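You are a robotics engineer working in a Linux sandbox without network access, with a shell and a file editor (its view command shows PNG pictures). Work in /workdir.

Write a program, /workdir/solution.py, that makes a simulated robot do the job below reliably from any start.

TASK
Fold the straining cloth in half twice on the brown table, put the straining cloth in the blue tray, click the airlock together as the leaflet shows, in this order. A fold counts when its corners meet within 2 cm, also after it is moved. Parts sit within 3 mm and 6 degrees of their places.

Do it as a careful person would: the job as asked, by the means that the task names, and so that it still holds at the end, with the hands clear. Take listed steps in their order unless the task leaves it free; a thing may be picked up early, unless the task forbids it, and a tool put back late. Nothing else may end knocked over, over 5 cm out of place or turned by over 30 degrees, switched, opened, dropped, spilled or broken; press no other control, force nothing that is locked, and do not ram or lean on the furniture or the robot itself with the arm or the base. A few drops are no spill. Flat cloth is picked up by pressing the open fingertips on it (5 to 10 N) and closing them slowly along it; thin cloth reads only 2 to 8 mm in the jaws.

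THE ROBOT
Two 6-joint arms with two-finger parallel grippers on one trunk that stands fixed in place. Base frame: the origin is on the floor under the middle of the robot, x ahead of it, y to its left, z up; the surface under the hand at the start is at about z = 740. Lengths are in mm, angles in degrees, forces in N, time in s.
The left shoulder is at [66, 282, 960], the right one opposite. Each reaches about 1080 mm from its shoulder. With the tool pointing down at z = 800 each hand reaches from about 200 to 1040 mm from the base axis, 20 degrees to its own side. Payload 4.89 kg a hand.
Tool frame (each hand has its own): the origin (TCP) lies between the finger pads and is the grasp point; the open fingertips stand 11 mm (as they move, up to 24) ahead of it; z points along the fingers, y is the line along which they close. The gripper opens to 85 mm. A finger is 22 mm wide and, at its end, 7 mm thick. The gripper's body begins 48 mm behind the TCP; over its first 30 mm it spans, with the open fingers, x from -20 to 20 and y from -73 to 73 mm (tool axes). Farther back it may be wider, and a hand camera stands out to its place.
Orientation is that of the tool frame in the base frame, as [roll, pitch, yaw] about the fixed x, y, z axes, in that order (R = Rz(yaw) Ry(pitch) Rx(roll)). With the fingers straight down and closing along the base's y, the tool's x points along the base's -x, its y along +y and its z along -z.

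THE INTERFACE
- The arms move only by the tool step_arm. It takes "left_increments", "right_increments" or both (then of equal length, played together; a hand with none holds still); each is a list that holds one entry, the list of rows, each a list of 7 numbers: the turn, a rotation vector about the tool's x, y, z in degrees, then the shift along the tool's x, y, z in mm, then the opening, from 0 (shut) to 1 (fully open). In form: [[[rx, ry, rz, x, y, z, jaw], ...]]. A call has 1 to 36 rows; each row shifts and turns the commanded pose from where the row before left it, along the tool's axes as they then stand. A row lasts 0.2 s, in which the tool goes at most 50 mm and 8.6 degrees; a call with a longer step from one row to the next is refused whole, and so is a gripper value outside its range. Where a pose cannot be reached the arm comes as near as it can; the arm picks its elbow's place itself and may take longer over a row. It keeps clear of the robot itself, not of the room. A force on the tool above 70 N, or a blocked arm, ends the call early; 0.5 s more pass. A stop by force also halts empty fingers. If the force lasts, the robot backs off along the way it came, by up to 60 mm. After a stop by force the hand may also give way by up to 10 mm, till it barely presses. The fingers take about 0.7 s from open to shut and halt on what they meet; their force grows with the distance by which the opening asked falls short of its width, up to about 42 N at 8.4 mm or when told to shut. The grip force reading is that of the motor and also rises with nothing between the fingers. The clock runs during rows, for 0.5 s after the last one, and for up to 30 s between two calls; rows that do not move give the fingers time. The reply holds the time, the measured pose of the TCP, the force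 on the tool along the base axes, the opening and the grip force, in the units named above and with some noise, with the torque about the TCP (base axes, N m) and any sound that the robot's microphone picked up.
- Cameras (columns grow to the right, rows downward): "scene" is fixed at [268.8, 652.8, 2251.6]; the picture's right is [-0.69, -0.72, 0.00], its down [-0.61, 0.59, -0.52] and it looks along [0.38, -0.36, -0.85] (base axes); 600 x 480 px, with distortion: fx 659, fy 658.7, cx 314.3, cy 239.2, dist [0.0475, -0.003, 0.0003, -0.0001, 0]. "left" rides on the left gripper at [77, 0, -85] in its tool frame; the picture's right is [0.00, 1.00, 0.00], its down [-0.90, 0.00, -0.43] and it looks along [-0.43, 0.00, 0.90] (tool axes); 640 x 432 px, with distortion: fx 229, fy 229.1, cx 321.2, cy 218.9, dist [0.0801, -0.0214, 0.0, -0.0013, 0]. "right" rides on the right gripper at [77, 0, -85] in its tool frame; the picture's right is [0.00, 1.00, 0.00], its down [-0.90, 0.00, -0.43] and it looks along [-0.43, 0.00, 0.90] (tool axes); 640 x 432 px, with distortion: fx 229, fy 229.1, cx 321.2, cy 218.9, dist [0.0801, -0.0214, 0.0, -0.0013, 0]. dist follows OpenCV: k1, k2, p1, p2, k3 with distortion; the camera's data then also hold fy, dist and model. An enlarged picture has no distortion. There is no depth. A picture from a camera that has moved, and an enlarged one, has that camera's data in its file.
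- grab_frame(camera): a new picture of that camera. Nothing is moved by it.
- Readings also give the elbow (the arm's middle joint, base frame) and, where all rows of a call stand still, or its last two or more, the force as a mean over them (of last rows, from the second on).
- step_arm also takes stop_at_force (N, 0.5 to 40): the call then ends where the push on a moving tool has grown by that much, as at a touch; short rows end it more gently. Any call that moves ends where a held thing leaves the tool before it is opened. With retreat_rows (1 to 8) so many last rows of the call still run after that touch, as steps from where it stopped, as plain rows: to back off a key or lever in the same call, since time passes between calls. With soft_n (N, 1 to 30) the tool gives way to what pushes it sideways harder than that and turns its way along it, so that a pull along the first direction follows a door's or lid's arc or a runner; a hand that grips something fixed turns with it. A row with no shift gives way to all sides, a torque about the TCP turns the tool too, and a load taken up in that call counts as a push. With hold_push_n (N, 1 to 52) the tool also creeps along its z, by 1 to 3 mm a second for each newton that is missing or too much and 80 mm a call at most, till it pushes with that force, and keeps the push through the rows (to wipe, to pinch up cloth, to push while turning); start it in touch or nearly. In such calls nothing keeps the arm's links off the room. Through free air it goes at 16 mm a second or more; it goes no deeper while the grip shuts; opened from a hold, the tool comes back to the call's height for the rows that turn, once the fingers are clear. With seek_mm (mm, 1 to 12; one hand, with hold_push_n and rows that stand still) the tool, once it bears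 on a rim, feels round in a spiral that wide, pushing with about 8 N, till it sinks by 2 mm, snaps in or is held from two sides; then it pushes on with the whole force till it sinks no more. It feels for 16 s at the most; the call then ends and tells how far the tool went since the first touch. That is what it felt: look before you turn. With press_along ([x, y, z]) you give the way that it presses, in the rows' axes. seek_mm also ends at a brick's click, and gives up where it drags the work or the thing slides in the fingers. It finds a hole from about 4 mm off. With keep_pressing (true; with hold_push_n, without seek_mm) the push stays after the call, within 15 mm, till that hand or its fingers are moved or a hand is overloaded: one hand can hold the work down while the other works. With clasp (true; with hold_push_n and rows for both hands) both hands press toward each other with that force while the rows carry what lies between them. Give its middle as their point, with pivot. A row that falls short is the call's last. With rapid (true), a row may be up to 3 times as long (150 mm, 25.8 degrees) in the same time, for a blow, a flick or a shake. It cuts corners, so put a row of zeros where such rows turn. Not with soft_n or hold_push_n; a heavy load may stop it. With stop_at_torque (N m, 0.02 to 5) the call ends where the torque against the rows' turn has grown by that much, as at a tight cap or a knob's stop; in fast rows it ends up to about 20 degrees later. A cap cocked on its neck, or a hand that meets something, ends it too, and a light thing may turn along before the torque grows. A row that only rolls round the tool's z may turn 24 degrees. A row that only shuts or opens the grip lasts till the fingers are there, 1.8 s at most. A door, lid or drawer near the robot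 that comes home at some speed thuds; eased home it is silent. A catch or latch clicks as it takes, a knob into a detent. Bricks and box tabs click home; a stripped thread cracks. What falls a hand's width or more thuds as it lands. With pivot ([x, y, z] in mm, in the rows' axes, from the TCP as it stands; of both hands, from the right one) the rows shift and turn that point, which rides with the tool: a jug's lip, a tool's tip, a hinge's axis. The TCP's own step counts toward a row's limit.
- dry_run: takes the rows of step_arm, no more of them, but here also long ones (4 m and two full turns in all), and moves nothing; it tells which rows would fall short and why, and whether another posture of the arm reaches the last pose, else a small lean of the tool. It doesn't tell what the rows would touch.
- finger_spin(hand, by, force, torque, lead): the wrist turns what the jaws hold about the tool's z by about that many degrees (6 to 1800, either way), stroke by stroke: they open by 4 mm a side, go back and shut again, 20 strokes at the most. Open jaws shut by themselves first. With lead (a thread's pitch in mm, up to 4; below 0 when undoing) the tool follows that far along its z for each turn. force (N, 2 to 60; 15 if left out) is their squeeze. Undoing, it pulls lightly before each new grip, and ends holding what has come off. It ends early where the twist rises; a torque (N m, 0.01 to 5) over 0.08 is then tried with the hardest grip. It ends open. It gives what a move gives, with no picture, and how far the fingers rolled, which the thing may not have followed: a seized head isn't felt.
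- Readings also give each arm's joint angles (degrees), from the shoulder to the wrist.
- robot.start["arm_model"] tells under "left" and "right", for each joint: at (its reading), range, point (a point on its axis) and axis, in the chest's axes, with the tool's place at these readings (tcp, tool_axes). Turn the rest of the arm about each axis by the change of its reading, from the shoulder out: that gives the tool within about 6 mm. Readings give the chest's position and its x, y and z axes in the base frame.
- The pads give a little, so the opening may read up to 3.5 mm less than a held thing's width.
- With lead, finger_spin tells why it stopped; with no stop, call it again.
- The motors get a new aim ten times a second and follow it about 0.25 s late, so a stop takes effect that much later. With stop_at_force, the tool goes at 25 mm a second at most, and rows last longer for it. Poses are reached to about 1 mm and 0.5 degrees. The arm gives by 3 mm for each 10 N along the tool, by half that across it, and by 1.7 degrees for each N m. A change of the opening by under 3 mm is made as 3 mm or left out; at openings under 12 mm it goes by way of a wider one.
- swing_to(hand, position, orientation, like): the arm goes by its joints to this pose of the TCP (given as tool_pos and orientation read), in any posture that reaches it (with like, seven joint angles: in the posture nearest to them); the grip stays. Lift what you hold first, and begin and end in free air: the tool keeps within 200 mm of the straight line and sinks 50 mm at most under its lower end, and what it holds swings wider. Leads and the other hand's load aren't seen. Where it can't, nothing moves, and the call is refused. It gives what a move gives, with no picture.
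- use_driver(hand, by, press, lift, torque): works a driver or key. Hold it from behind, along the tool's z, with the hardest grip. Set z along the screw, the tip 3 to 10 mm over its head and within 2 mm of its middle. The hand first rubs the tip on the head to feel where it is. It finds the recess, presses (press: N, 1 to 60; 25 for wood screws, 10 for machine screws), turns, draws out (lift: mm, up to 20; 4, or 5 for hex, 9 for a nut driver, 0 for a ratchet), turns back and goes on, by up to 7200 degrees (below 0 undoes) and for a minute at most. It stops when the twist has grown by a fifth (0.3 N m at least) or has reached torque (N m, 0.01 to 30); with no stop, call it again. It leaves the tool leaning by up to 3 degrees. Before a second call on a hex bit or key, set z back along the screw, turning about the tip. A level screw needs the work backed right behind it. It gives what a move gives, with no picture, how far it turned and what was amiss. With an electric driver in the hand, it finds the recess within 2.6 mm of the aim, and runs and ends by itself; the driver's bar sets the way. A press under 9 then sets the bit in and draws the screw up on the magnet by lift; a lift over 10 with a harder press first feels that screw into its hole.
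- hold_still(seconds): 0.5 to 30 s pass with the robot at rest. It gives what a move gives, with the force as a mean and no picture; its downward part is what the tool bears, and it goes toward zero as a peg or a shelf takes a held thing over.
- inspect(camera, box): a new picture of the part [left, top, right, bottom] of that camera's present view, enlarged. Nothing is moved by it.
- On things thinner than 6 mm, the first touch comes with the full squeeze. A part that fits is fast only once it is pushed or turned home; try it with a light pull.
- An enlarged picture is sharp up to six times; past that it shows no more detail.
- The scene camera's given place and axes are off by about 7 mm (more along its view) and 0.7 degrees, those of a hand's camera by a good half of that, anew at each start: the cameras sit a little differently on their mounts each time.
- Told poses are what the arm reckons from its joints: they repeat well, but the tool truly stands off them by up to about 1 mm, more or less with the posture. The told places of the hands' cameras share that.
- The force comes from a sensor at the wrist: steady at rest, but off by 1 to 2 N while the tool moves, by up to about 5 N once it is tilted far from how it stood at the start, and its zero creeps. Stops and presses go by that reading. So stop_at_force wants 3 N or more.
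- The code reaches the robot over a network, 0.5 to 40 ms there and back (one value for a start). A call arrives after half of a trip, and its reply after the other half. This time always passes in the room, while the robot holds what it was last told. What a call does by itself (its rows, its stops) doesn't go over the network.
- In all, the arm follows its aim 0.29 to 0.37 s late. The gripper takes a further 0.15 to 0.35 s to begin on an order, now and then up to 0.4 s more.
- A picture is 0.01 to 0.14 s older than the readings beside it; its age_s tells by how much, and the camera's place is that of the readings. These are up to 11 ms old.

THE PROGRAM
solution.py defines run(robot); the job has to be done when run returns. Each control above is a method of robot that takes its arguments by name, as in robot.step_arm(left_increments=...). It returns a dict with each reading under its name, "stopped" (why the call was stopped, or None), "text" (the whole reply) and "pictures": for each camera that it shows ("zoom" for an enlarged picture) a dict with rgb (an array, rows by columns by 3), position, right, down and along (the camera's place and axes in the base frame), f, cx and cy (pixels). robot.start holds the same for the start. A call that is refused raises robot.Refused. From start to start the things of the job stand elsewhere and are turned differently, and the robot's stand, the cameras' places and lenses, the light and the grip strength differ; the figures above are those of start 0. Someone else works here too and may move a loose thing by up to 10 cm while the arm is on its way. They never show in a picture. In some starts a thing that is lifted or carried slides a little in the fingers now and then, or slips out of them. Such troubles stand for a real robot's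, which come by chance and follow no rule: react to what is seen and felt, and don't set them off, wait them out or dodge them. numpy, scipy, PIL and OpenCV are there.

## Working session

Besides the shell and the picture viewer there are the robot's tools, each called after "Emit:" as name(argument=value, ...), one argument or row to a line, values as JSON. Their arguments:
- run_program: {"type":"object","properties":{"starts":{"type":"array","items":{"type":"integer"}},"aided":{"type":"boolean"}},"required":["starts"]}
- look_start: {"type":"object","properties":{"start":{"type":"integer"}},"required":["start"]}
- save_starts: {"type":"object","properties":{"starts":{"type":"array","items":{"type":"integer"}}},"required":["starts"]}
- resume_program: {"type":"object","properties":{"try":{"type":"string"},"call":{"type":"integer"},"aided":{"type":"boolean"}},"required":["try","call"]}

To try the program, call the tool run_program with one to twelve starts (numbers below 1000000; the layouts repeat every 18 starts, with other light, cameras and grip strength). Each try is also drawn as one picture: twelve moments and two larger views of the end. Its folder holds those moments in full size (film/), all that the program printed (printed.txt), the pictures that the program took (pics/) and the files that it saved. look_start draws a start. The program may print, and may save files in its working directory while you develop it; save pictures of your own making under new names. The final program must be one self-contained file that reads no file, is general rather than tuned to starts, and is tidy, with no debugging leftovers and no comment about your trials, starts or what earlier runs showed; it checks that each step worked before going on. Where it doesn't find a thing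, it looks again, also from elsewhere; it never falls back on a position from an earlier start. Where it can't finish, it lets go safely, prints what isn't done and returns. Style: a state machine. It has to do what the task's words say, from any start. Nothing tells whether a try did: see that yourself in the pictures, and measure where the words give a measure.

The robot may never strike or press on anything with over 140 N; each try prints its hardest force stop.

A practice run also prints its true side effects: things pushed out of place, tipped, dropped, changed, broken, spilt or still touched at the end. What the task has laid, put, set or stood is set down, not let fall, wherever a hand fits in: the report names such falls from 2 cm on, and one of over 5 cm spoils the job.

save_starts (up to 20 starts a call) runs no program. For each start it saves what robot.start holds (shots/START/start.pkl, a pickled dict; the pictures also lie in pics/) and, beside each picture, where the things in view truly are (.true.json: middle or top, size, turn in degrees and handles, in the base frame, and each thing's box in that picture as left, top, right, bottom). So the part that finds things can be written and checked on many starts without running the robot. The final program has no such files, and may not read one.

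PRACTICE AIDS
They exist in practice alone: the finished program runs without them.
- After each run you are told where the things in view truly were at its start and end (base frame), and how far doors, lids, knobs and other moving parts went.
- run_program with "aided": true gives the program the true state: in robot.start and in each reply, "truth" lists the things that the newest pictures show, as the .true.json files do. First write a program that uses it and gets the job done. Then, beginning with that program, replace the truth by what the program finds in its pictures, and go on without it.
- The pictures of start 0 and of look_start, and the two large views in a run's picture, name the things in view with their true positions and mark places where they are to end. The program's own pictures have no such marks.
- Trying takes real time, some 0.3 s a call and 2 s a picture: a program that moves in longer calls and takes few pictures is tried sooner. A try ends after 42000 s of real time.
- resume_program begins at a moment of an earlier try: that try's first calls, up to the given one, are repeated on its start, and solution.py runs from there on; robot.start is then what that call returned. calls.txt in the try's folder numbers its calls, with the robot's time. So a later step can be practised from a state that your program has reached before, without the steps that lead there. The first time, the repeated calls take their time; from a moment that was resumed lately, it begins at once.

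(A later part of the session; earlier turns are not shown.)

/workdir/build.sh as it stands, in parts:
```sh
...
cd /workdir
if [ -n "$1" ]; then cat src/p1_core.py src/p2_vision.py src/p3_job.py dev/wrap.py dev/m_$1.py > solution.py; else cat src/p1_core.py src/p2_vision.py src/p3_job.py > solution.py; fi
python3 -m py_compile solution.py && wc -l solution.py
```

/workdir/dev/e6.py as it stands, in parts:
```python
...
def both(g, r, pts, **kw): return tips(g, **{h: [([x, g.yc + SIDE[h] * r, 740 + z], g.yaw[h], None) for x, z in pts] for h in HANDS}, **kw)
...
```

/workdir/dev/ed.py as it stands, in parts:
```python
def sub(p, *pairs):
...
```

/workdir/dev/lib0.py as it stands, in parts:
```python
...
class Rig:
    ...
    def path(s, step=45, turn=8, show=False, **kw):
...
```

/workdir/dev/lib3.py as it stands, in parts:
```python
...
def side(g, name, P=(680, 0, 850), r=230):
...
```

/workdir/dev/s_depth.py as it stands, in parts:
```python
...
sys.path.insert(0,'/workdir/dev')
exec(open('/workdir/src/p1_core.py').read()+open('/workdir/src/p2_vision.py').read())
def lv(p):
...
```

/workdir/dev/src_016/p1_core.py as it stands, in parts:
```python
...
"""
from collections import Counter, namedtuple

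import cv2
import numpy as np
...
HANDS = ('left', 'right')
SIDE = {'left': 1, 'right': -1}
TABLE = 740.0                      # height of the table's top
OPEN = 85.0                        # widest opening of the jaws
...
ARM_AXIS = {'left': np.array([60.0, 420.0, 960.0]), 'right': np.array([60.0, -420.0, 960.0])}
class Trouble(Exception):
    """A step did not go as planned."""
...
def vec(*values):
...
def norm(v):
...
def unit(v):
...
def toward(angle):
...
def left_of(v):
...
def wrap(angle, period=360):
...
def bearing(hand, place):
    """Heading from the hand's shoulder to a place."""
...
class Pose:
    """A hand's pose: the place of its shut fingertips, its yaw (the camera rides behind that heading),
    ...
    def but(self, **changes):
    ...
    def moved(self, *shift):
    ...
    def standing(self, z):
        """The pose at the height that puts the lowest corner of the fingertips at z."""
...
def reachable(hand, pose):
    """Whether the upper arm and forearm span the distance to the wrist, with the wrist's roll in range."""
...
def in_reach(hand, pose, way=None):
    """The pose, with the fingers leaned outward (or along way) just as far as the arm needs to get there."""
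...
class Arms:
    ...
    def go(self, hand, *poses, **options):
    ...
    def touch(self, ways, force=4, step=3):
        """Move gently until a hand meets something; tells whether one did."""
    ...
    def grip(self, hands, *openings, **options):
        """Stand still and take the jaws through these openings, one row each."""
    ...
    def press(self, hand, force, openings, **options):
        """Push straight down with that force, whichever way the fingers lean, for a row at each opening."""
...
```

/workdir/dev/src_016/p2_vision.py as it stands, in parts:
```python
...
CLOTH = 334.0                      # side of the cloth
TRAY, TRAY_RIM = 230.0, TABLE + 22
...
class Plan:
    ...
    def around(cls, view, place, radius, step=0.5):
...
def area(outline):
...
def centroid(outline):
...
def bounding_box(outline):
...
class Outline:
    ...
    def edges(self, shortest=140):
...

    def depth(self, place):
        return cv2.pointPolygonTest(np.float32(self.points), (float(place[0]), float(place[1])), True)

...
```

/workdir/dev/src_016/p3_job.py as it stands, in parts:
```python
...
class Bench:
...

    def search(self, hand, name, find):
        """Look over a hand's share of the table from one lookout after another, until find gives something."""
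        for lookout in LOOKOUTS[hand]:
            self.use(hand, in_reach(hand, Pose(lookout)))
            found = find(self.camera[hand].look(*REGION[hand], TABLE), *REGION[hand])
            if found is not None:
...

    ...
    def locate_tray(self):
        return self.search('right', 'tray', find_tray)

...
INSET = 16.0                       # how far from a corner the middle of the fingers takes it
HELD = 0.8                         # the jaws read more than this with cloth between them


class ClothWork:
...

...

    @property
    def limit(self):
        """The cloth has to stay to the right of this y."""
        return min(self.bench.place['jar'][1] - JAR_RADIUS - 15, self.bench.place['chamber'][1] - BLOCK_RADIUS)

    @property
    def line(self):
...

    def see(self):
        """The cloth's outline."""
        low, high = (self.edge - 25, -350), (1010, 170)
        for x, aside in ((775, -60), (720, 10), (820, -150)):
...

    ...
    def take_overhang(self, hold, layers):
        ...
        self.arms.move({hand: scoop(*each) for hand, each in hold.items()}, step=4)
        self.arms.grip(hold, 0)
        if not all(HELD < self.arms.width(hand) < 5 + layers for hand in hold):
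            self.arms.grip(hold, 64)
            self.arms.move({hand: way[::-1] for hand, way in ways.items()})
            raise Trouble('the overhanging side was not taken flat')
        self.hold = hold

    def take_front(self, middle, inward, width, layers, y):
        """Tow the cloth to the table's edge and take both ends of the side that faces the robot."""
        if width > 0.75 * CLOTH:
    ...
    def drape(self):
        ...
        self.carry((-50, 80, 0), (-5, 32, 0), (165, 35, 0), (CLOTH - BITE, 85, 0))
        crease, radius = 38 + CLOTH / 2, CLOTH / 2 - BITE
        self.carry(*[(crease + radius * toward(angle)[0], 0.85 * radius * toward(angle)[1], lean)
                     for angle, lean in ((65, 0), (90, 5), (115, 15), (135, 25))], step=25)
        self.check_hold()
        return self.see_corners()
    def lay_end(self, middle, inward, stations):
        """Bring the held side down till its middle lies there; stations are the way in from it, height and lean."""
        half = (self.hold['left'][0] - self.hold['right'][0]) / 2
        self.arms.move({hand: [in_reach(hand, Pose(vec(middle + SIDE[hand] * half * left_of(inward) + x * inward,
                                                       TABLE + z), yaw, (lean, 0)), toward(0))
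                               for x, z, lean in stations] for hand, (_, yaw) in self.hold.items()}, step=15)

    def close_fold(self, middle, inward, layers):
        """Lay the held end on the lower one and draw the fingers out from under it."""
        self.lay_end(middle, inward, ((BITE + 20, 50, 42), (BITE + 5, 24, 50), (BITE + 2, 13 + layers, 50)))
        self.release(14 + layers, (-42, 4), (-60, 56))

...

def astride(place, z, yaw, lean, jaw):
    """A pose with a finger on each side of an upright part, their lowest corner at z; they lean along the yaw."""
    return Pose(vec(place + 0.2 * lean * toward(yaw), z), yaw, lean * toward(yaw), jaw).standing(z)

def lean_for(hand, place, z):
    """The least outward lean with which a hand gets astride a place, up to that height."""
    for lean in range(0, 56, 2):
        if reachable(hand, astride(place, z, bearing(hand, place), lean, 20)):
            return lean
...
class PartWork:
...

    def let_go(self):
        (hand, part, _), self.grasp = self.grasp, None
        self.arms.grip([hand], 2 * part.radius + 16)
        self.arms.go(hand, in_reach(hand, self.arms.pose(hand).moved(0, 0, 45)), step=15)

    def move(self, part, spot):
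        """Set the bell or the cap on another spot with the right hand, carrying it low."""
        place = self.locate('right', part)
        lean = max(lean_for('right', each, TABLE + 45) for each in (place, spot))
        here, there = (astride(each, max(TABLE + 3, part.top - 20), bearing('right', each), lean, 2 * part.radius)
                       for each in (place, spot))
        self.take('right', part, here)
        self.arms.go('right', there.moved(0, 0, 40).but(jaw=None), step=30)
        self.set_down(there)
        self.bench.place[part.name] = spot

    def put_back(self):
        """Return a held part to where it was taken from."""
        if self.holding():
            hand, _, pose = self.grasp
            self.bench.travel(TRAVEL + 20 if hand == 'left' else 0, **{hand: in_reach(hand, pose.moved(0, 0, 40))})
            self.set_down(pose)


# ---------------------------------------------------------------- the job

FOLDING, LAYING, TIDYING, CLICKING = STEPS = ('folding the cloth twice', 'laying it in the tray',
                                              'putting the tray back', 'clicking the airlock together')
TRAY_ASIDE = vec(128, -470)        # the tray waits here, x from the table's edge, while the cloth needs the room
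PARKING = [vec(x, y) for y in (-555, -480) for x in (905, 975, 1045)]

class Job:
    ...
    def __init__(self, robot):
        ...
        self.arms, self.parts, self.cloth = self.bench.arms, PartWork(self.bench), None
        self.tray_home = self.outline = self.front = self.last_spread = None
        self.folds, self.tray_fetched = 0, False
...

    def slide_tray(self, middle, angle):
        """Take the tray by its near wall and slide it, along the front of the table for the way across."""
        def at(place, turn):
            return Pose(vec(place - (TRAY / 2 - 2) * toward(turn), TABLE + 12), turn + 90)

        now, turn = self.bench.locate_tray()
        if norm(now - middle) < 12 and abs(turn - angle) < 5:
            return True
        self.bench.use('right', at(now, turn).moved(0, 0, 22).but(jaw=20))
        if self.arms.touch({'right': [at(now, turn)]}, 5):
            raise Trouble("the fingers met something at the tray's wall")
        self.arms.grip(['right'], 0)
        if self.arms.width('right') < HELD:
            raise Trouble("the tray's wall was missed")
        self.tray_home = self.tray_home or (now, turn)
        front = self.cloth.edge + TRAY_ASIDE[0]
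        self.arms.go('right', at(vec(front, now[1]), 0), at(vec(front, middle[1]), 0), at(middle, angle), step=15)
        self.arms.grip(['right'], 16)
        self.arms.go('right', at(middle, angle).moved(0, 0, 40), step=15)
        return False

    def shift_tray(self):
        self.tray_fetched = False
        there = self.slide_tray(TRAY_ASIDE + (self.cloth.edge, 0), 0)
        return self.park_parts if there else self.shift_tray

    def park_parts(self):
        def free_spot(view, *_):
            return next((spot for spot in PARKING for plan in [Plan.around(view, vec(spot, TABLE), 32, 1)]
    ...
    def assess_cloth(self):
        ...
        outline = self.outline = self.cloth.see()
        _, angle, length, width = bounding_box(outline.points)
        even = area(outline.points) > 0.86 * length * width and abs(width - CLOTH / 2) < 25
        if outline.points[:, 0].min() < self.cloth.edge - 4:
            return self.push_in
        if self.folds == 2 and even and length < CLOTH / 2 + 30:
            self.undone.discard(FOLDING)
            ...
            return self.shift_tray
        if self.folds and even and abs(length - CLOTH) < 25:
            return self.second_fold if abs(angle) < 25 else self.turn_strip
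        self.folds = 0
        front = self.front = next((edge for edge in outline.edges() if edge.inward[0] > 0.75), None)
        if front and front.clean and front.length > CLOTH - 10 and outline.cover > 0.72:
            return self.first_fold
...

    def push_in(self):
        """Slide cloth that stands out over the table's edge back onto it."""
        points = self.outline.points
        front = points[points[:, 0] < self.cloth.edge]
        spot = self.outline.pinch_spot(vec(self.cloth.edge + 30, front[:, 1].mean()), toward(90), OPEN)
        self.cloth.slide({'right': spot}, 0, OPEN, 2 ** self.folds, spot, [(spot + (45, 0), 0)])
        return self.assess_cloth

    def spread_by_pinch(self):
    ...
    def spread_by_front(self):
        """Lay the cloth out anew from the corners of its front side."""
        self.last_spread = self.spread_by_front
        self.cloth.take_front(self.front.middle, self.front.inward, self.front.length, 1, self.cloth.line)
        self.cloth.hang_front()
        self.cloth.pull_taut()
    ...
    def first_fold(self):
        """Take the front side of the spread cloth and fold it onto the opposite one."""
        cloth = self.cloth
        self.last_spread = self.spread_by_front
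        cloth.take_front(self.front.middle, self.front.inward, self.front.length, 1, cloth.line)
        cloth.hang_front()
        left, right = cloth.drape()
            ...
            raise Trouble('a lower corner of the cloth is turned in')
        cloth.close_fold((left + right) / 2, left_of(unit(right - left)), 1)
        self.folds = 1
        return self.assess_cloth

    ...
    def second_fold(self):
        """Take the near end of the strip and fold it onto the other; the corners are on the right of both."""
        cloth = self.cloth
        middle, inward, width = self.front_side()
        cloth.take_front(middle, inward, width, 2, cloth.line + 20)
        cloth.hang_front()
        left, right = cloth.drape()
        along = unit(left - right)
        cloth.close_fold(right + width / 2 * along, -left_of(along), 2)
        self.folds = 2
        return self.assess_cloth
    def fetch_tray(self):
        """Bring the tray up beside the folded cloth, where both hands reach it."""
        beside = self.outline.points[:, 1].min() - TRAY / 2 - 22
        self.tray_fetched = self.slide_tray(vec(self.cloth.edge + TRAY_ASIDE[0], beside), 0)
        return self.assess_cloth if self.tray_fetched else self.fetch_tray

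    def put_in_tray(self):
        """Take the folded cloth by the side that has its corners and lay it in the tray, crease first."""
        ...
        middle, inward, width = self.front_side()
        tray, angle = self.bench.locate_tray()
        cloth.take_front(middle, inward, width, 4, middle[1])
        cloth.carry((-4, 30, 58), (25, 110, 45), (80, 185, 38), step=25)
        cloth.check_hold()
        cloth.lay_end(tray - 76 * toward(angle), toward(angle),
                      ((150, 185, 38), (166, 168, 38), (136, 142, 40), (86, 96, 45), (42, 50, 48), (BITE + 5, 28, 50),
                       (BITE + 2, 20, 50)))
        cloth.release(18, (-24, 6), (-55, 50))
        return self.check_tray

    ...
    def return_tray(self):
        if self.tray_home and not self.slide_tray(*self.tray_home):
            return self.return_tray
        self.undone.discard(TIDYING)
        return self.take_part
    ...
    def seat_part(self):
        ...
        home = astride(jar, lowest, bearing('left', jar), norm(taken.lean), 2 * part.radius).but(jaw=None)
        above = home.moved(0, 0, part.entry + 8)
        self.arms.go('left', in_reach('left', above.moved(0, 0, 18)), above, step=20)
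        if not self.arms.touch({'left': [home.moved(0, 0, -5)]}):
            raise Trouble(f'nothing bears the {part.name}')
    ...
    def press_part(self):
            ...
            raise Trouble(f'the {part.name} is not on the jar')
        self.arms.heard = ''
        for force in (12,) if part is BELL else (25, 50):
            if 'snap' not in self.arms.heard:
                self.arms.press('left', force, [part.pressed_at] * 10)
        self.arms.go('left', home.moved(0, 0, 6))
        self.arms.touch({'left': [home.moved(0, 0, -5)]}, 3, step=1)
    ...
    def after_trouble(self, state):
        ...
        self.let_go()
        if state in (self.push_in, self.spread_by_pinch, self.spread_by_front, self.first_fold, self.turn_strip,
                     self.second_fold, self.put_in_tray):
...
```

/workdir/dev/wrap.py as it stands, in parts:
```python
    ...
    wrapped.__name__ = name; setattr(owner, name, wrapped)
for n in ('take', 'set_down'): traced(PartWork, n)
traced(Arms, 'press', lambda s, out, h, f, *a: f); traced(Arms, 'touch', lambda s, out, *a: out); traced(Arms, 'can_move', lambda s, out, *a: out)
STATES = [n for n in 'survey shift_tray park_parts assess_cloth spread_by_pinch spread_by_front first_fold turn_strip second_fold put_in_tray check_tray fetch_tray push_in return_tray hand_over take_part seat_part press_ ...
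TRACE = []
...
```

View /workdir/dev/m.png

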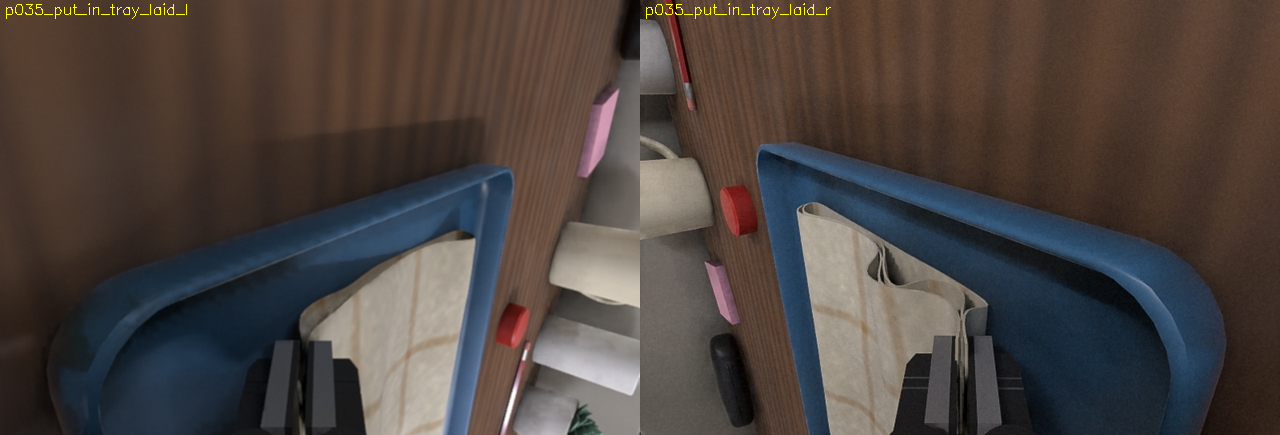

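```bash
cd /workdir; python3 - <<'EOF'
import glob,re
for run in sorted(glob.glob('runs/01[56]_*')):
    L=open(run+'/log.txt').read(); out=[]
    for blk in re.split(r'(?=^== )',L,flags=re.M):
        n=blk.split()[1] if blk.startswith('==') else ''
        if n in('first_fold','second_fold','put_in_tray'):
            w=[re.findall(r' w([\d.]+)',l) for l in blk.splitlines() if l.startswith(('  take_overhang','  lay_end'))]
            out.append(n[:3]+' '+' > '.join('/'.join(x) for x in w))
    print(run[-3:],' | '.join(out))
EOF
```

```text
270 fir 9.3/1.6 > 9.3/1.6
271 fir 1.6/1.6 > 1.6/1.6 | sec 2.0/1.6 > 2.0/1.6 | put 3.2
273 fir 1.6/11.5 > 1.6/11.5
274 
275 fir 10.1/1.4 > 1.4/1.4 | sec 2.2/2.2 > 2.2/2.2 | put 3.2
277 fir 8.6/1.6 > 1.6/1.6 | sec 2.0/2.0 > 2.0/2.0 | put 2.7
278 fir 1.6/1.6 > 1.6/1.6 | sec 1.6/10.4 > 1.6/2.0 | put 2.8
279 fir 12.0/1.6 > 12.0/1.6
280 
283 fir 10.1/10.9 > 9.8/9.8 | sec 2.3/2.0 > 2.3/2.0 | put 3.1
284 fir 2.0/2.0 > 2.0/2.0 | sec 2.0/2.0 > 2.0/2.0 | put 2.7
286 
288 fir 1.4/1.4 > 1.4/1.4 | sec 2.5/2.2 > 2.5/2.2 | put 2.9/3.2 > 2.9/2.9
291 fir 1.6/1.6 > 1.6/1.6 | sec 2.0/2.0 > 2.0/2.0 | put 2.8/2.8 > 2.8/2.8
292 
293 fir 1.7/1.7 > 1.7/1.7 | sec 2.0/2.0 > 2.0/2.0 | put 2.6/3.3 > 2.6/2.6
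294 fir 1.6/1.6 > 1.2/1.6 | sec 2.4/2.0 > 2.0/2.0 | put 2.0/2.0 > 2.0/2.0
295 fir 1.7/1.7 > 1.7/1.7 | sec 1.9/1.9 > 1.9/1.9 | put 3.1/3.1 > 2.9/3.1
297 fir 1.6/1.6 > 1.6/1.6 | sec 2.0/2.0 > 2.0/2.0 | put 2.7/2.7 > 2.7/2.7
298 
300 fir 
302 fir 1.5/1.5 > 1.5/1.5 | sec 2.0/2.0 > 2.0/2.0 | put 2.8/2.8 > 2.8/2.8
304 fir 1.6/1.6 > 1.6/1.6 | sec 2.3/2.1 > 2.3/2.1 | put 2.8/2.8 > 2.8/2.8
305 fir 1.5/1.5 > 1.5/1.5 | sec 2.4/2.0 > 2.4/2.0 | put 4.0/2.9 > 3.3/2.9
```

```bash
cd /workdir; cat dev/ed.py; cat > dev/e8.py <<'EOF'
import sys; sys.path.insert(0,'/workdir/dev')
from ed import sub
sub('src/p3_job.py',
('''    def search(self, hand, name, find):
        """Look over a hand's share of the table from one lookout after another, until find gives something."""
        for lookout in LOOKOUTS[hand]:
            self.use(hand, in_reach(hand, Pose(lookout)))
''','''    def search(self, hand, name, find, back=0):
        """Look over a hand's share of the table from one lookout after another, until find gives something."""
        for lookout in LOOKOUTS[hand]:
            self.use(hand, in_reach(hand, Pose(lookout).moved(-back, 0, 0)))
'''),
("return self.search('right', 'tray', find_tray)","return self.search('right', 'tray', find_tray, back=55)"),
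('''HELD = 0.8                         # the jaws read more than this with cloth between them
''','''HELD = 0.8                         # the jaws read more than this with cloth between them
FOUR_LAYERS = 2.3                  # and more than this with the twice folded cloth
'''),
("(self.edge - 25, -350), (1010, 170)","(self.edge - 25, -400), (1010, 170)"),
('''        self.arms.grip(hold, 0)
        if not all(HELD < self.arms.width(hand) < 5 + layers for hand in hold):
            self.arms.grip(hold, 64)
''','''        self.arms.grip(hold, 0)
        for hand in 2 * list(hold):
            if self.arms.width(hand) > 4 + layers:     # the edge stands across the jaws: tilt it up and close again
                self.arms.grip([hand], 26)
                self.arms.go(hand, self.arms.pose(hand).moved(-3, 0, 5), step=3)
                self.arms.grip([hand], 0)
        if not all(HELD < self.arms.width(hand) < 4 + layers for hand in hold):
            self.arms.grip(hold, 64)
'''),
('''            raise Trouble('the overhanging side was not taken flat')
        self.hold = hold
''','''            raise Trouble('the overhanging side was not taken flat')
        self.hold = hold
'''),
('''        crease, radius = 38 + CLOTH / 2, CLOTH / 2 - BITE
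        self.carry(*[(crease + radius * toward(angle)[0], 0.85 * radius * toward(angle)[1], lean)
                     for angle, lean in ((65, 0), (90, 5), (115, 15), (135, 25))], step=25)
''','''        # Coming back low keeps the bend beyond the middle; the last pull rolls it into its place.
        self.carry((270, 108, 0), (210, 118, 8), (170, 106, 18), (138, 84, 28), step=25)
'''),
('''        self.lay_end(middle, inward, ((BITE + 20, 50, 42), (BITE + 5, 24, 50), (BITE + 2, 13 + layers, 50)))
''','''        self.lay_end(middle, inward, ((BITE + 54, 60, 38), (BITE + 28, 38, 46), (BITE + 11, 22, 50),
                                      (BITE + 5 - layers, 13 + layers, 50)))
'''),
('''        self.arms.go('right', there.moved(0, 0, 40).but(jaw=None), step=30)
        self.set_down(there)
''','''        self.arms.go('right', there.moved(0, 0, 40).but(jaw=None), step=30)
        if not self.holding():
            raise Trouble(f'the {part.name} has slipped from the fingers')
        self.set_down(there)
'''),
('''    for lean in range(0, 56, 2):
        if reachable(hand, astride(place, z, bearing(hand, place), lean, 20)):''','''    for lean in range(0, 50, 2):
        if reachable(hand, astride(place, z, bearing(hand, place), lean, 20)):'''),
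('''    def move(self, part, spot):
        """Set the bell or the cap on another spot with the right hand, carrying it low."""
        place = self.locate('right', part)
''','''    def draw_nearer(self, part):
        """With the right arm at full stretch, take a part by the ends of the fingers and slide it nearer."""
        place = self.bench.place[part.name]
        out = bearing('right', place)
        pose = Pose(vec(place, 0), out, 48 * toward(out), 2 * part.radius + 26).standing(part.top - 14)
        near, before = (pose.moved(*(-back * toward(out)), 0) for back in (75, 110))
        self.bench.use('right', before)
        self.arms.touch({'right': [pose]}, 5, step=5)
        self.arms.grip(['right'], 2 * part.radius - 5.5)
        self.arms.go('right', near.but(jaw=None), step=8)
        self.arms.grip(['right'], pose.jaw)
        self.arms.go('right', before, before.moved(0, 0, 50), step=15)

    def move(self, part, spot):
        """Set the bell or the cap on another spot with the right hand, carrying it low."""
        place = self.locate('right', part)
        if norm(place - ARM_AXIS['right'][:2]) > FARTHEST:
            self.draw_nearer(part)
            place = self.locate('right', part)
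'''),
('''

def astride(place''','''FARTHEST = 1058.0                  # beyond this from its arm's axis, a hand cannot lift a part off the table


def astride(place'''),
("TRAY_ASIDE = vec(128, -470) ","TRAY_ASIDE = vec(128, -488) "),
('''        now, turn = self.bench.locate_tray()
        if norm(now - middle) < 12 and abs(turn - angle) < 5:
            return True
        self.bench.use('right', at(now, turn).moved(0, 0, 22).but(jaw=20))
''','''        now, turn = self.bench.locate_tray()
        if norm(now - middle) < 12 and abs(turn - angle) < 5:
            return True
        self.bench.use('right', at(now, turn).moved(0, 0, 22).but(jaw=26))
'''),
('''        if outline.points[:, 0].min() < self.cloth.edge - 4:
            return self.push_in
''','''        if outline.points[:, 0].min() < self.cloth.edge - 4:
            return self.pull_in
'''),
('''        front = self.front = next((edge for edge in outline.edges() if edge.inward[0] > 0.75), None)
        if front''','''        front = outline.front()
        if front'''),
('''    def push_in(self):
        """Slide cloth that stands out over the table's edge back onto it."""
        points = self.outline.points
        front = points[points[:, 0] < self.cloth.edge]
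        spot = self.outline.pinch_spot(vec(self.cloth.edge + 30, front[:, 1].mean()), toward(90), OPEN)
        self.cloth.slide({'right': spot}, 0, OPEN, 2 ** self.folds, spot, [(spot + (45, 0), 0)])
        return self.assess_cloth
''','''    def pull_in(self):
        """Slide cloth that stands out over the table's edge back onto it, by its far side."""
        (_, right), (far, left) = np.percentile(self.outline.points, (3, 97), axis=0)
        across = {'left': left - 60, 'right': right + 60} if left - right > 290 else {'right': (left + right) / 2}
        spots = {hand: self.outline.pinch_spot(vec(far - 60, y), toward(90), 56) for hand, y in across.items()}
        self.cloth.slide(spots, 0, 56, 2 ** self.folds, spots['right'], [(spots['right'] + (40, 0), 0)])
        return self.assess_cloth
'''),
('''        self.last_spread = self.spread_by_front
        self.cloth.take_front(self.front.middle, self.front.inward, self.front.length, 1, self.cloth.line)
''','''        self.last_spread, front = self.spread_by_front, self.outline.front()
        self.cloth.take_front(front.middle, front.inward, front.length, 1, self.cloth.line)
'''),
('''        cloth = self.cloth
        self.last_spread = self.spread_by_front
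        cloth.take_front(self.front.middle, self.front.inward, self.front.length, 1, cloth.line)
''','''        cloth, front = self.cloth, self.outline.front()
        self.last_spread = self.spread_by_front
        cloth.take_front(front.middle, front.inward, front.length, 1, cloth.line)
'''),
('''        cloth.close_fold((left + right) / 2, left_of(unit(right - left)), 1)
        self.folds = 1
''','''        inward = left_of(unit(right - left))
        cloth.close_fold((left + right) / 2, inward, 1)
        self.outline = cloth.see()
        if ((self.outline.points - left) @ inward).min() < -20 and self.outline.front():
            return self.spread_by_front    # the upper layer stands out too far: open the fold by it
        self.folds = 1
'''),
('''        """Take the near end of the strip and fold it onto the other; the corners are on the right of both."""
        cloth = self.cloth
        middle, inward, width = self.front_side()
        cloth.take_front(middle, inward, width, 2, cloth.line + 20)
        cloth.hang_front()
        left, right = cloth.drape()
        along = unit(left - right)
        cloth.close_fold(right + width / 2 * along, -left_of(along), 2)
''','''        """Take the near end of the strip and fold it onto the other; the corners are on the right of both."""
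        cloth = self.cloth
        if not cloth.hold:
            cloth.take_front(*self.front_side(), 2, cloth.line + 20)
        cloth.hang_front()
        left, right = cloth.drape()
        along = unit(left - right)
        cloth.close_fold(right + (cloth.half_span + INSET) * along, -left_of(along), 2)
'''),
('''        half = (self.hold['left'][0] - self.hold['right'][0]) / 2
        self.arms.move({hand: [in_reach(hand, Pose(vec(middle + SIDE[hand] * half * left_of(inward) + x * inward,
                                                       TABLE + z), yaw, (lean, 0)), toward(0))
                               for x, z, lean in stations] for hand, (_, yaw) in self.hold.items()}, step=15)
''','''        aside = self.half_span * left_of(inward)
        self.arms.move({hand: [in_reach(hand, Pose(vec(middle + SIDE[hand] * aside + x * inward, TABLE + z), yaw,
                                                   (lean, 0)), toward(0))
                               for x, z, lean in stations] for hand, (_, yaw) in self.hold.items()}, step=15)
'''),
('''    def see(self):
''','''    @property
    def half_span(self):
        return (self.hold['left'][0] - self.hold['right'][0]) / 2

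    def see(self):
'''),
("- TRAY / 2 - 22\n","- TRAY / 2 - 30\n"),
('''        cloth.carry((-4, 30, 58), (25, 110, 45), (80, 185, 38), step=25)
        cloth.check_hold()
        cloth.lay_end(tray - 76 * toward(angle), toward(angle),
                      ((150, 185, 38), (166, 168, 38), (136, 142, 40), (86, 96, 45), (42, 50, 48), (BITE + 5, 28, 50),
                       (BITE + 2, 20, 50)))
        cloth.release(18, (-24, 6), (-55, 50))
''','''        if self.arms.width('right') < FOUR_LAYERS:
            return self.second_fold        # only one end of the strip was caught, so its ends do not meet
        cloth.carry((-4, 30, 58), (25, 110, 45), (80, 185, 38), step=25)
        cloth.check_hold()
        cloth.lay_end(tray - 72 * toward(angle), toward(angle),
                      ((150, 185, 38), (166, 168, 38), (136, 142, 40), (86, 96, 43), (42, 50, 44), (BITE + 5, 28, 44),
                       (BITE + 2, 20, 44)))
        cloth.release(18, (-22, 10), (-45, 55))
'''),
('''        tray, angle = self.bench.locate_tray()
        outline = self.bench.search('right', 'cloth', lambda view, *_: find_cloth(view, tray - 160, tray + 160))
        if max(abs((outline.points - tray) @ toward(angle + turn)).max() for turn in (0, 90)) > TRAY / 2:
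            raise Trouble('the cloth is not wholly in the tray')
''','''        """See that the cloth lies within the tray's walls; else slide it to the middle."""
        tray, angle = self.bench.locate_tray()
        outline = self.bench.search('right', 'cloth', lambda view, *_: find_cloth(view, tray - 160, tray + 160), 55)
        middle, _, length, _ = bounding_box(outline.points)
        if length > CLOTH / 2 + 30:
            self.undone.add(FOLDING)
            raise Trouble('the cloth has come unfolded')
        if max(abs((outline.points - tray) @ toward(angle + turn)).max() for turn in (0, 90)) > TRAY / 2 - 3:
            self.cloth.slide({'right': middle + 30 * unit(tray - middle)}, angle, 56, 8, middle, [(tray, 0)])
            return self.check_tray
'''),
('''        above = home.moved(0, 0, part.entry + 8)
''','''        above = home.moved(0, 0, part.entry + 8)
        self.arms.heard = ''
'''),
('''        self.arms.heard = ''
        for force in (12,) if part is BELL else (25, 50):
            if 'snap' not in self.arms.heard:
                self.arms.press('left', force, [part.pressed_at] * 10)
''','''        for force in (12,) if part is BELL else (20, 30, 40, 50):
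            if 'snap' not in self.arms.heard:
                self.arms.press('left', force, [part.pressed_at] * 7)
'''),
("self.tray_home = self.outline = self.front = self.last_spread = None","self.tray_home = self.outline = self.last_spread = None"),
("        if state in (self.push_in,","        if state in (self.pull_in,"),
)
sub('src/p2_vision.py',
('''    def depth(self, place):''','''    def front(self):
        """The best edge of those that face the robot, or None."""
        return next((edge for edge in self.edges() if edge.inward[0] > 0.75), None)

    def depth(self, place):'''))
sub('dev/wrap.py',("fetch_tray push_in","fetch_tray pull_in"),("for n in ('take', 'set_down')","for n in ('take', 'set_down', 'draw_nearer')"),
("traced(Arms, 'press',","traced(Arms, 'grip', lambda s, out, h, *w: f'{list(h)} {w[-1]:.0f}'); traced(Arms, 'press',"))
EOF
python3 dev/e8.py; cat dev/mock2.py | head -70
```

```text
def sub(p, *pairs):
    p='/workdir/'+p; s=open(p).read()
    for a,b in pairs:
        assert s.count(a)==1, (s.count(a), a)
        s=s.replace(a,b)
    open(p,'w').write(s)
"""runs the real program against scripted findings: catches coding errors and reach problems"""
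import sys, os; sys.path.insert(0,'/workdir/dev')
import numpy as np
from mock import Mock
def poly(P):
    P=np.array(P,float); return np.vstack([np.linspace(a,b,int(np.linalg.norm(b-a)),endpoint=False) for a,b in zip(P,np.roll(P,-1,0))]).astype(np.float32)
for st in map(int, sys.argv[1:]):
    d = f'/tmp/mock/x_start{st}'; os.makedirs(d, exist_ok=True); os.chdir(d)
    ns = {'__name__':'solution'}; exec(compile(open('/workdir/solution.py').read(),'solution.py','exec'), ns)
    m = Mock(st % 18); T = m.things; xy = lambda n: np.array(T[n]['centre'][:2], float); job = lambda: ns['JOB'][0]; state = lambda: ns['STATE'][0]
    m.draw = lambda pic, shape: {**pic, 'rgb': np.full((*shape, 3), (95, 69, 48), np.uint8)}
    ns['find_jar'] = lambda *a: xy('starter jar'); ns['find_block'] = ns['find_chamber'] = lambda *a: xy('airlock chamber')
    for n in ('cap', 'bell'):
        f = (lambda n: lambda *a: job().bench.place.get(n, xy('airlock ' + n)))(n); ns['find_' + n] = f; ns[n.upper()] = ns[n.upper()]._replace(find=f)
    tray = T.get('blue tray') or T['tray']; home = np.array(tray.get('centre', tray.get('top'))[:2], float), (tray['yaw'] + 45) % 90 - 45; aside = np.array([722.5, -470]), 0
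    cnt = {}
    def find_tray(*a):
        s = state(); cnt[s] = cnt.get(s, 0) + 1
        if s in ('put_in_tray', 'check_tray') or (s == 'fetch_tray' and cnt[s] > 1): return np.array([722.5, job().cloth.line - 201]), 0
        return home if (s, cnt[s]) == ('shift_tray', 1) or (s == 'return_tray' and cnt[s] > 1) else aside
    ns['find_tray'] = find_tray; ns['mount_error'] = lambda *a: (np.zeros(6), 0); ns['find_table_edge'] = lambda *a: 594.5
    def shapes():
        y = job().cloth.line; sq = lambda x0, x1, r, y=y: [(x0, y + r), (x0, y - r), (x1, y - r), (x1, y + r)]
        yield [(828, 99), (700, -10), (734, -150), (880, -60)]
        yield [(640, y + 150), (660, y - 170), (900, y - 100), (800, y + 60)]
        yield sq(625, 930, 150)
        yield sq(625, 930, 150)
        yield sq(625, 945, 167); yield sq(632, 800, 167); yield sq(610, 944, 84, y); yield from [sq(632, 800, 84, y + 20)] * 4
    G = shapes()
    def find_cloth(view, low, high, *a, **kw):
        s = state(); y = job().cloth.line
        P = next(G) if s == 'assess_cloth' else [(632, y + 167), (632, y - 167), (690, y - 167), (690, y + 167)] if s == 'first_fold' else [(632, y + 104), (632, y - 64), (690, y - 64), (690, y + 104)] if s == 'second_fold' else np.array([722.5, y - 201]) + 84 * np.array([(-1, 1), (-1, -1), (1, -1), (1, 1)])
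        return ns['Outline'](poly(P))
    ns['find_cloth'] = find_cloth; ns['filled_share'] = lambda *a: 1
    step = m.step_arm
    def step_arm(**kw):
        stop = kw.pop('stop_at_force', None)
        if stop and state().startswith('spread'): kw['stop_at_force'] = stop
        r = step(**kw)
        if stop and state() in ('press_part', 'seat_part'): r['stopped'] = 'touch'
        for h in ('left', 'right'):
            if any(abs(m.w[h] - w) < .1 for w in (28.5, 14.5, 33.5)): r[h + '_width'] = m.w[h] + 6
        return r
    m.step_arm = step_arm; rep = m.reply
    def reply(*a, **k):
        r = rep(*a, **k)
        for h in ('left', 'right'):
            if any(abs(m.w[h] - w) < .1 for w in (28.5, 14.5, 33.5)): r[h + '_width'] = m.w[h] + 6
        return r
    m.reply = reply
    print('---', st); ns['run'](m); print('sim time', round(m.t))
```

```bash
cd /workdir; cat > dev/e9.py <<'EOF'
import sys; sys.path.insert(0,'/workdir/dev')
from ed import sub
s=open('/workdir/src/p3_job.py').read()
a=s.index('    def slide_tray('); b=s.index('    def park_parts(')
s=s[:a]+'''    def slide_tray(self, middle, angle):
        """Take the tray by its near wall and slide it, along the front of the table for the way across."""
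        def at(place, turn):
            return Pose(vec(place - (TRAY / 2 - 2) * toward(turn), TABLE + 12), turn + 90)

        for _ in range(3):
            now, turn = self.bench.locate_tray()
            if norm(now - middle) < 12 and abs(turn - angle) < 5:
                return
            self.bench.use('right', at(now, turn).moved(0, 0, 22).but(jaw=26))
            if self.arms.touch({'right': [at(now, turn)]}, 5):
                raise Trouble("the fingers met something at the tray's wall")
            self.arms.grip(['right'], 0)
            if self.arms.width('right') < HELD:
                raise Trouble("the tray's wall was missed")
            self.tray_home = self.tray_home or (now, turn)
            front = self.cloth.edge + TRAY_ASIDE[0]
            self.arms.go('right', at(vec(front, now[1]), 0), at(vec(front, middle[1]), 0), at(middle, angle), step=15)
            self.arms.grip(['right'], 16)
            self.arms.go('right', at(middle, angle).moved(0, 0, 40), step=15)
        raise Trouble('the tray does not stay where it is put')

    def shift_tray(self):
        self.tray_fetched = False
        self.slide_tray(TRAY_ASIDE + (self.cloth.edge, 0), 0)
        return self.park_parts

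'''+s[b:]
a=s.index('    def let_go(self):\n        """Put down whatever')
s=s[:a]+'''    def let_go(self):
        """Put down whatever is held, and take the hands out of the way."""
        if self.cloth:
            self.cloth.put_down()
        self.parts.put_back()
        for hand in HANDS:
            self.arms.grip([hand], max(self.arms.jaw[hand], 20))
        self.bench.travel(**REST)


def run(robot):
    job, mishaps = Job(robot), (Trouble, robot.Refused)
    state, visits = job.survey, Counter()
    try:
        while state:
            visits[state] += 1
            if visits[state] > (24 if state == job.assess_cloth else 9):
                raise Trouble(f'{state.__name__} has been tried too often')
            try:
                state = state()
            except mishaps as trouble:
                print(f'{state.__name__}: {trouble}')
                state = job.after_trouble(state)
    except mishaps as trouble:
        print(f'giving up: {trouble}')
        for step in (job.let_go, job.return_tray, job.let_go):
            with suppress(*mishaps):
                step()
    print('not done: ' + ', '.join(step for step in STEPS if step in job.undone) if job.undone else 'done')
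'''
open('/workdir/src/p3_job.py','w').write(s)
sub('src/p1_core.py',("from collections import Counter, namedtuple\n","from collections import Counter, namedtuple\nfrom contextlib import suppress\n"))
sub('src/p3_job.py',
('''        self.tray_fetched = self.slide_tray(vec(self.cloth.edge + TRAY_ASIDE[0], beside), 0)
        return self.assess_cloth if self.tray_fetched else self.fetch_tray
''','''        self.slide_tray(vec(self.cloth.edge + TRAY_ASIDE[0], beside), 0)
        self.tray_fetched = True
        return self.assess_cloth
'''),
('''        if self.tray_home and not self.slide_tray(*self.tray_home):
            return self.return_tray
''','''        if self.tray_home:
            self.slide_tray(*self.tray_home)
'''),
('''        outline = self.bench.search('right', 'cloth', lambda view, *_: find_cloth(view, tray - 160, tray + 160), 55)
        middle, _, length, _ = bounding_box(outline.points)
        if length > CLOTH / 2 + 30:
            self.undone.add(FOLDING)
            raise Trouble('the cloth has come unfolded')
        if max(abs((outline.points - tray) @ toward(angle + turn)).max() for turn in (0, 90)) > TRAY / 2 - 3:
            self.cloth.slide({'right': middle + 30 * unit(tray - middle)}, angle, 56, 8, middle, [(tray, 0)])
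            return self.check_tray
        self.undone.discard(LAYING)
        return self.return_tray
''','''        outline = self.outline = self.bench.search(
            'right', 'cloth', lambda view, *_: find_cloth(view, tray - 200, tray + 200), back=55)
        if not outline.is_oblong(CLOTH / 2, CLOTH / 2):
            return self.empty_tray
        if max(abs((outline.points - tray) @ toward(angle + turn)).max() for turn in (0, 90)) > TRAY / 2 - 3:
            middle = centroid(outline.points)
            self.cloth.slide({'right': middle + 30 * unit(tray - middle)}, angle, 56, 8, middle, [(tray, 0)])
            return self.check_tray
        self.undone.discard(LAYING)
        return self.return_tray

    def empty_tray(self):
        """The folds have come undone: lay the cloth back on the table."""
        self.undone.add(FOLDING)
        self.cloth.pinch({'right': Pose(vec(centroid(self.outline.points), 0), 90, jaw=48).standing(TABLE + 8)})
        self.cloth.hold = {'right': (self.cloth.line, 90)}
        self.cloth.put_down()
        return self.shift_tray
'''),
('''        _, angle, length, width = bounding_box(outline.points)
        even = area(outline.points) > 0.86 * length * width and abs(width - CLOTH / 2) < 25
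''',''),
("if self.folds == 2 and even and length < CLOTH / 2 + 30:","if self.folds == 2 and outline.is_oblong(CLOTH / 2, CLOTH / 2):"),
('''        if self.folds and even and abs(length - CLOTH) < 25:
            return self.second_fold if abs(angle) < 25 else self.turn_strip
''','''        if self.folds and outline.is_oblong(CLOTH, CLOTH / 2):
            return self.second_fold if abs(bounding_box(outline.points)[1]) < 25 else self.turn_strip
'''),
(".standing(part.top - 14)\n",".standing(max(part.top - 14, TABLE + 7))\n"),
('''        pose = Pose(vec(place, 0), out, 48 * toward(out), 2 * part.radius + 26).standing(max(part.top - 14, TABLE + 7))
''','''        pose = Pose(vec(place, 0), out, 48 * toward(out), 2 * part.radius + 26).standing(max(part.top - 14, TABLE + 7))
'''),
('''        self.arms.go('right', before, before.moved(0, 0, 50), step=15)
''','''        self.arms.go('right', before, before.moved(0, 0, 50), step=15)
        self.bench.place[part.name] = near.tip[:2]
'''),
)
sub('src/p2_vision.py',
('''    def depth(self, place):''','''    def is_oblong(self, length, width):
        sides = bounding_box(self.points)[2:]
        return area(self.points) > 0.86 * sides[0] * sides[1] and abs(vec(sides) - (length, width)).max() < 27

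    def depth(self, place):'''))
sub('dev/mock2.py',("[722.5, -470]","[722.5, -488]"),
("yield sq(625, 945, 167); yield sq(632, 800, 167);","yield sq(625, 945, 167); yield sq(632, 800, 167); yield sq(632, 800, 167);"),
("P = next(G) if s == 'assess_cloth' else","P = next(G) if s == 'assess_cloth' or high[0] == 1010 else"),
("job().cloth.line - 201]), 0","job().cloth.line - 209]), 0"),("[722.5, y - 201]","[722.5, y - 209]"),
("""        return r
    m.reply = reply""","""            if state() == 'put_in_tray' and m.w[h] < 1: r[h + '_width'] = 2.8
        return r
    m.reply = reply"""))
sub('dev/wrap.py',("check_tray fetch_tray","check_tray empty_tray fetch_tray"))
EOF
python3 dev/e9.py; cat > dev/m_full.py <<'EOF'
def detour(job, name):
    if name.startswith('spread') and sum(t[0] in 'PEF' for t in TRACE) > 9: raise KeyboardInterrupt
    return False
folding = lambda: STATE[0] in ('first_fold', 'second_fold', 'put_in_tray')
around(ClothWork, 'take_overhang', after=lambda s, *a: peek(s.arms, 'taken'))
around(ClothWork, 'release', before=lambda s, *a: folding() and peek(s.arms, 'laid'))
EOF
sed -i 's/raise KeyboardInterrupt/raise ValueError("too many rounds")/' dev/m_full.py; ./build.sh full; python3 dev/mock2.py 0 9 4 2>&1 | tail -20; awk 'length>120' src/*.py
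```

```text
1490 solution.py
--- 0
done
P0.22 P0.42 E0.82 P0.82 F0.96 turn[320, 320] seco[320, 320] put_[460] retu[460] rt=5
sim time 557
--- 9
done
P0.22 P0.42 E0.82 P0.82 F0.96 turn[320, 320] seco[320, 320] put_[460] retu[460] rt=5
sim time 558
--- 4
done
P0.22 P0.42 E0.82 P0.82 F0.96 turn[320, 320] seco[320, 320] put_[460] retu[460] rt=5
sim time 556
        mask = cv2.morphologyEx(cv2.morphologyEx(mask.astype(np.uint8), cv2.MORPH_CLOSE, kernel), cv2.MORPH_OPEN, kernel)
        model = cv2.convexHull(np.float32(view.shadow(cylinder(middle, BELL_RADIUS, TABLE + BELL_HEIGHT), plan.z)))[:, 0]
    return close.circle(-close.red, guess, GROMMET_RADIUS, 4) if bare else close.circle(close.blue, guess, LID_RADIUS, 5)
            self.take_overhang({hand: (y + SIDE[hand] * (width / 2 - INSET), -90 * SIDE[hand]) for hand in HANDS}, layers)
```

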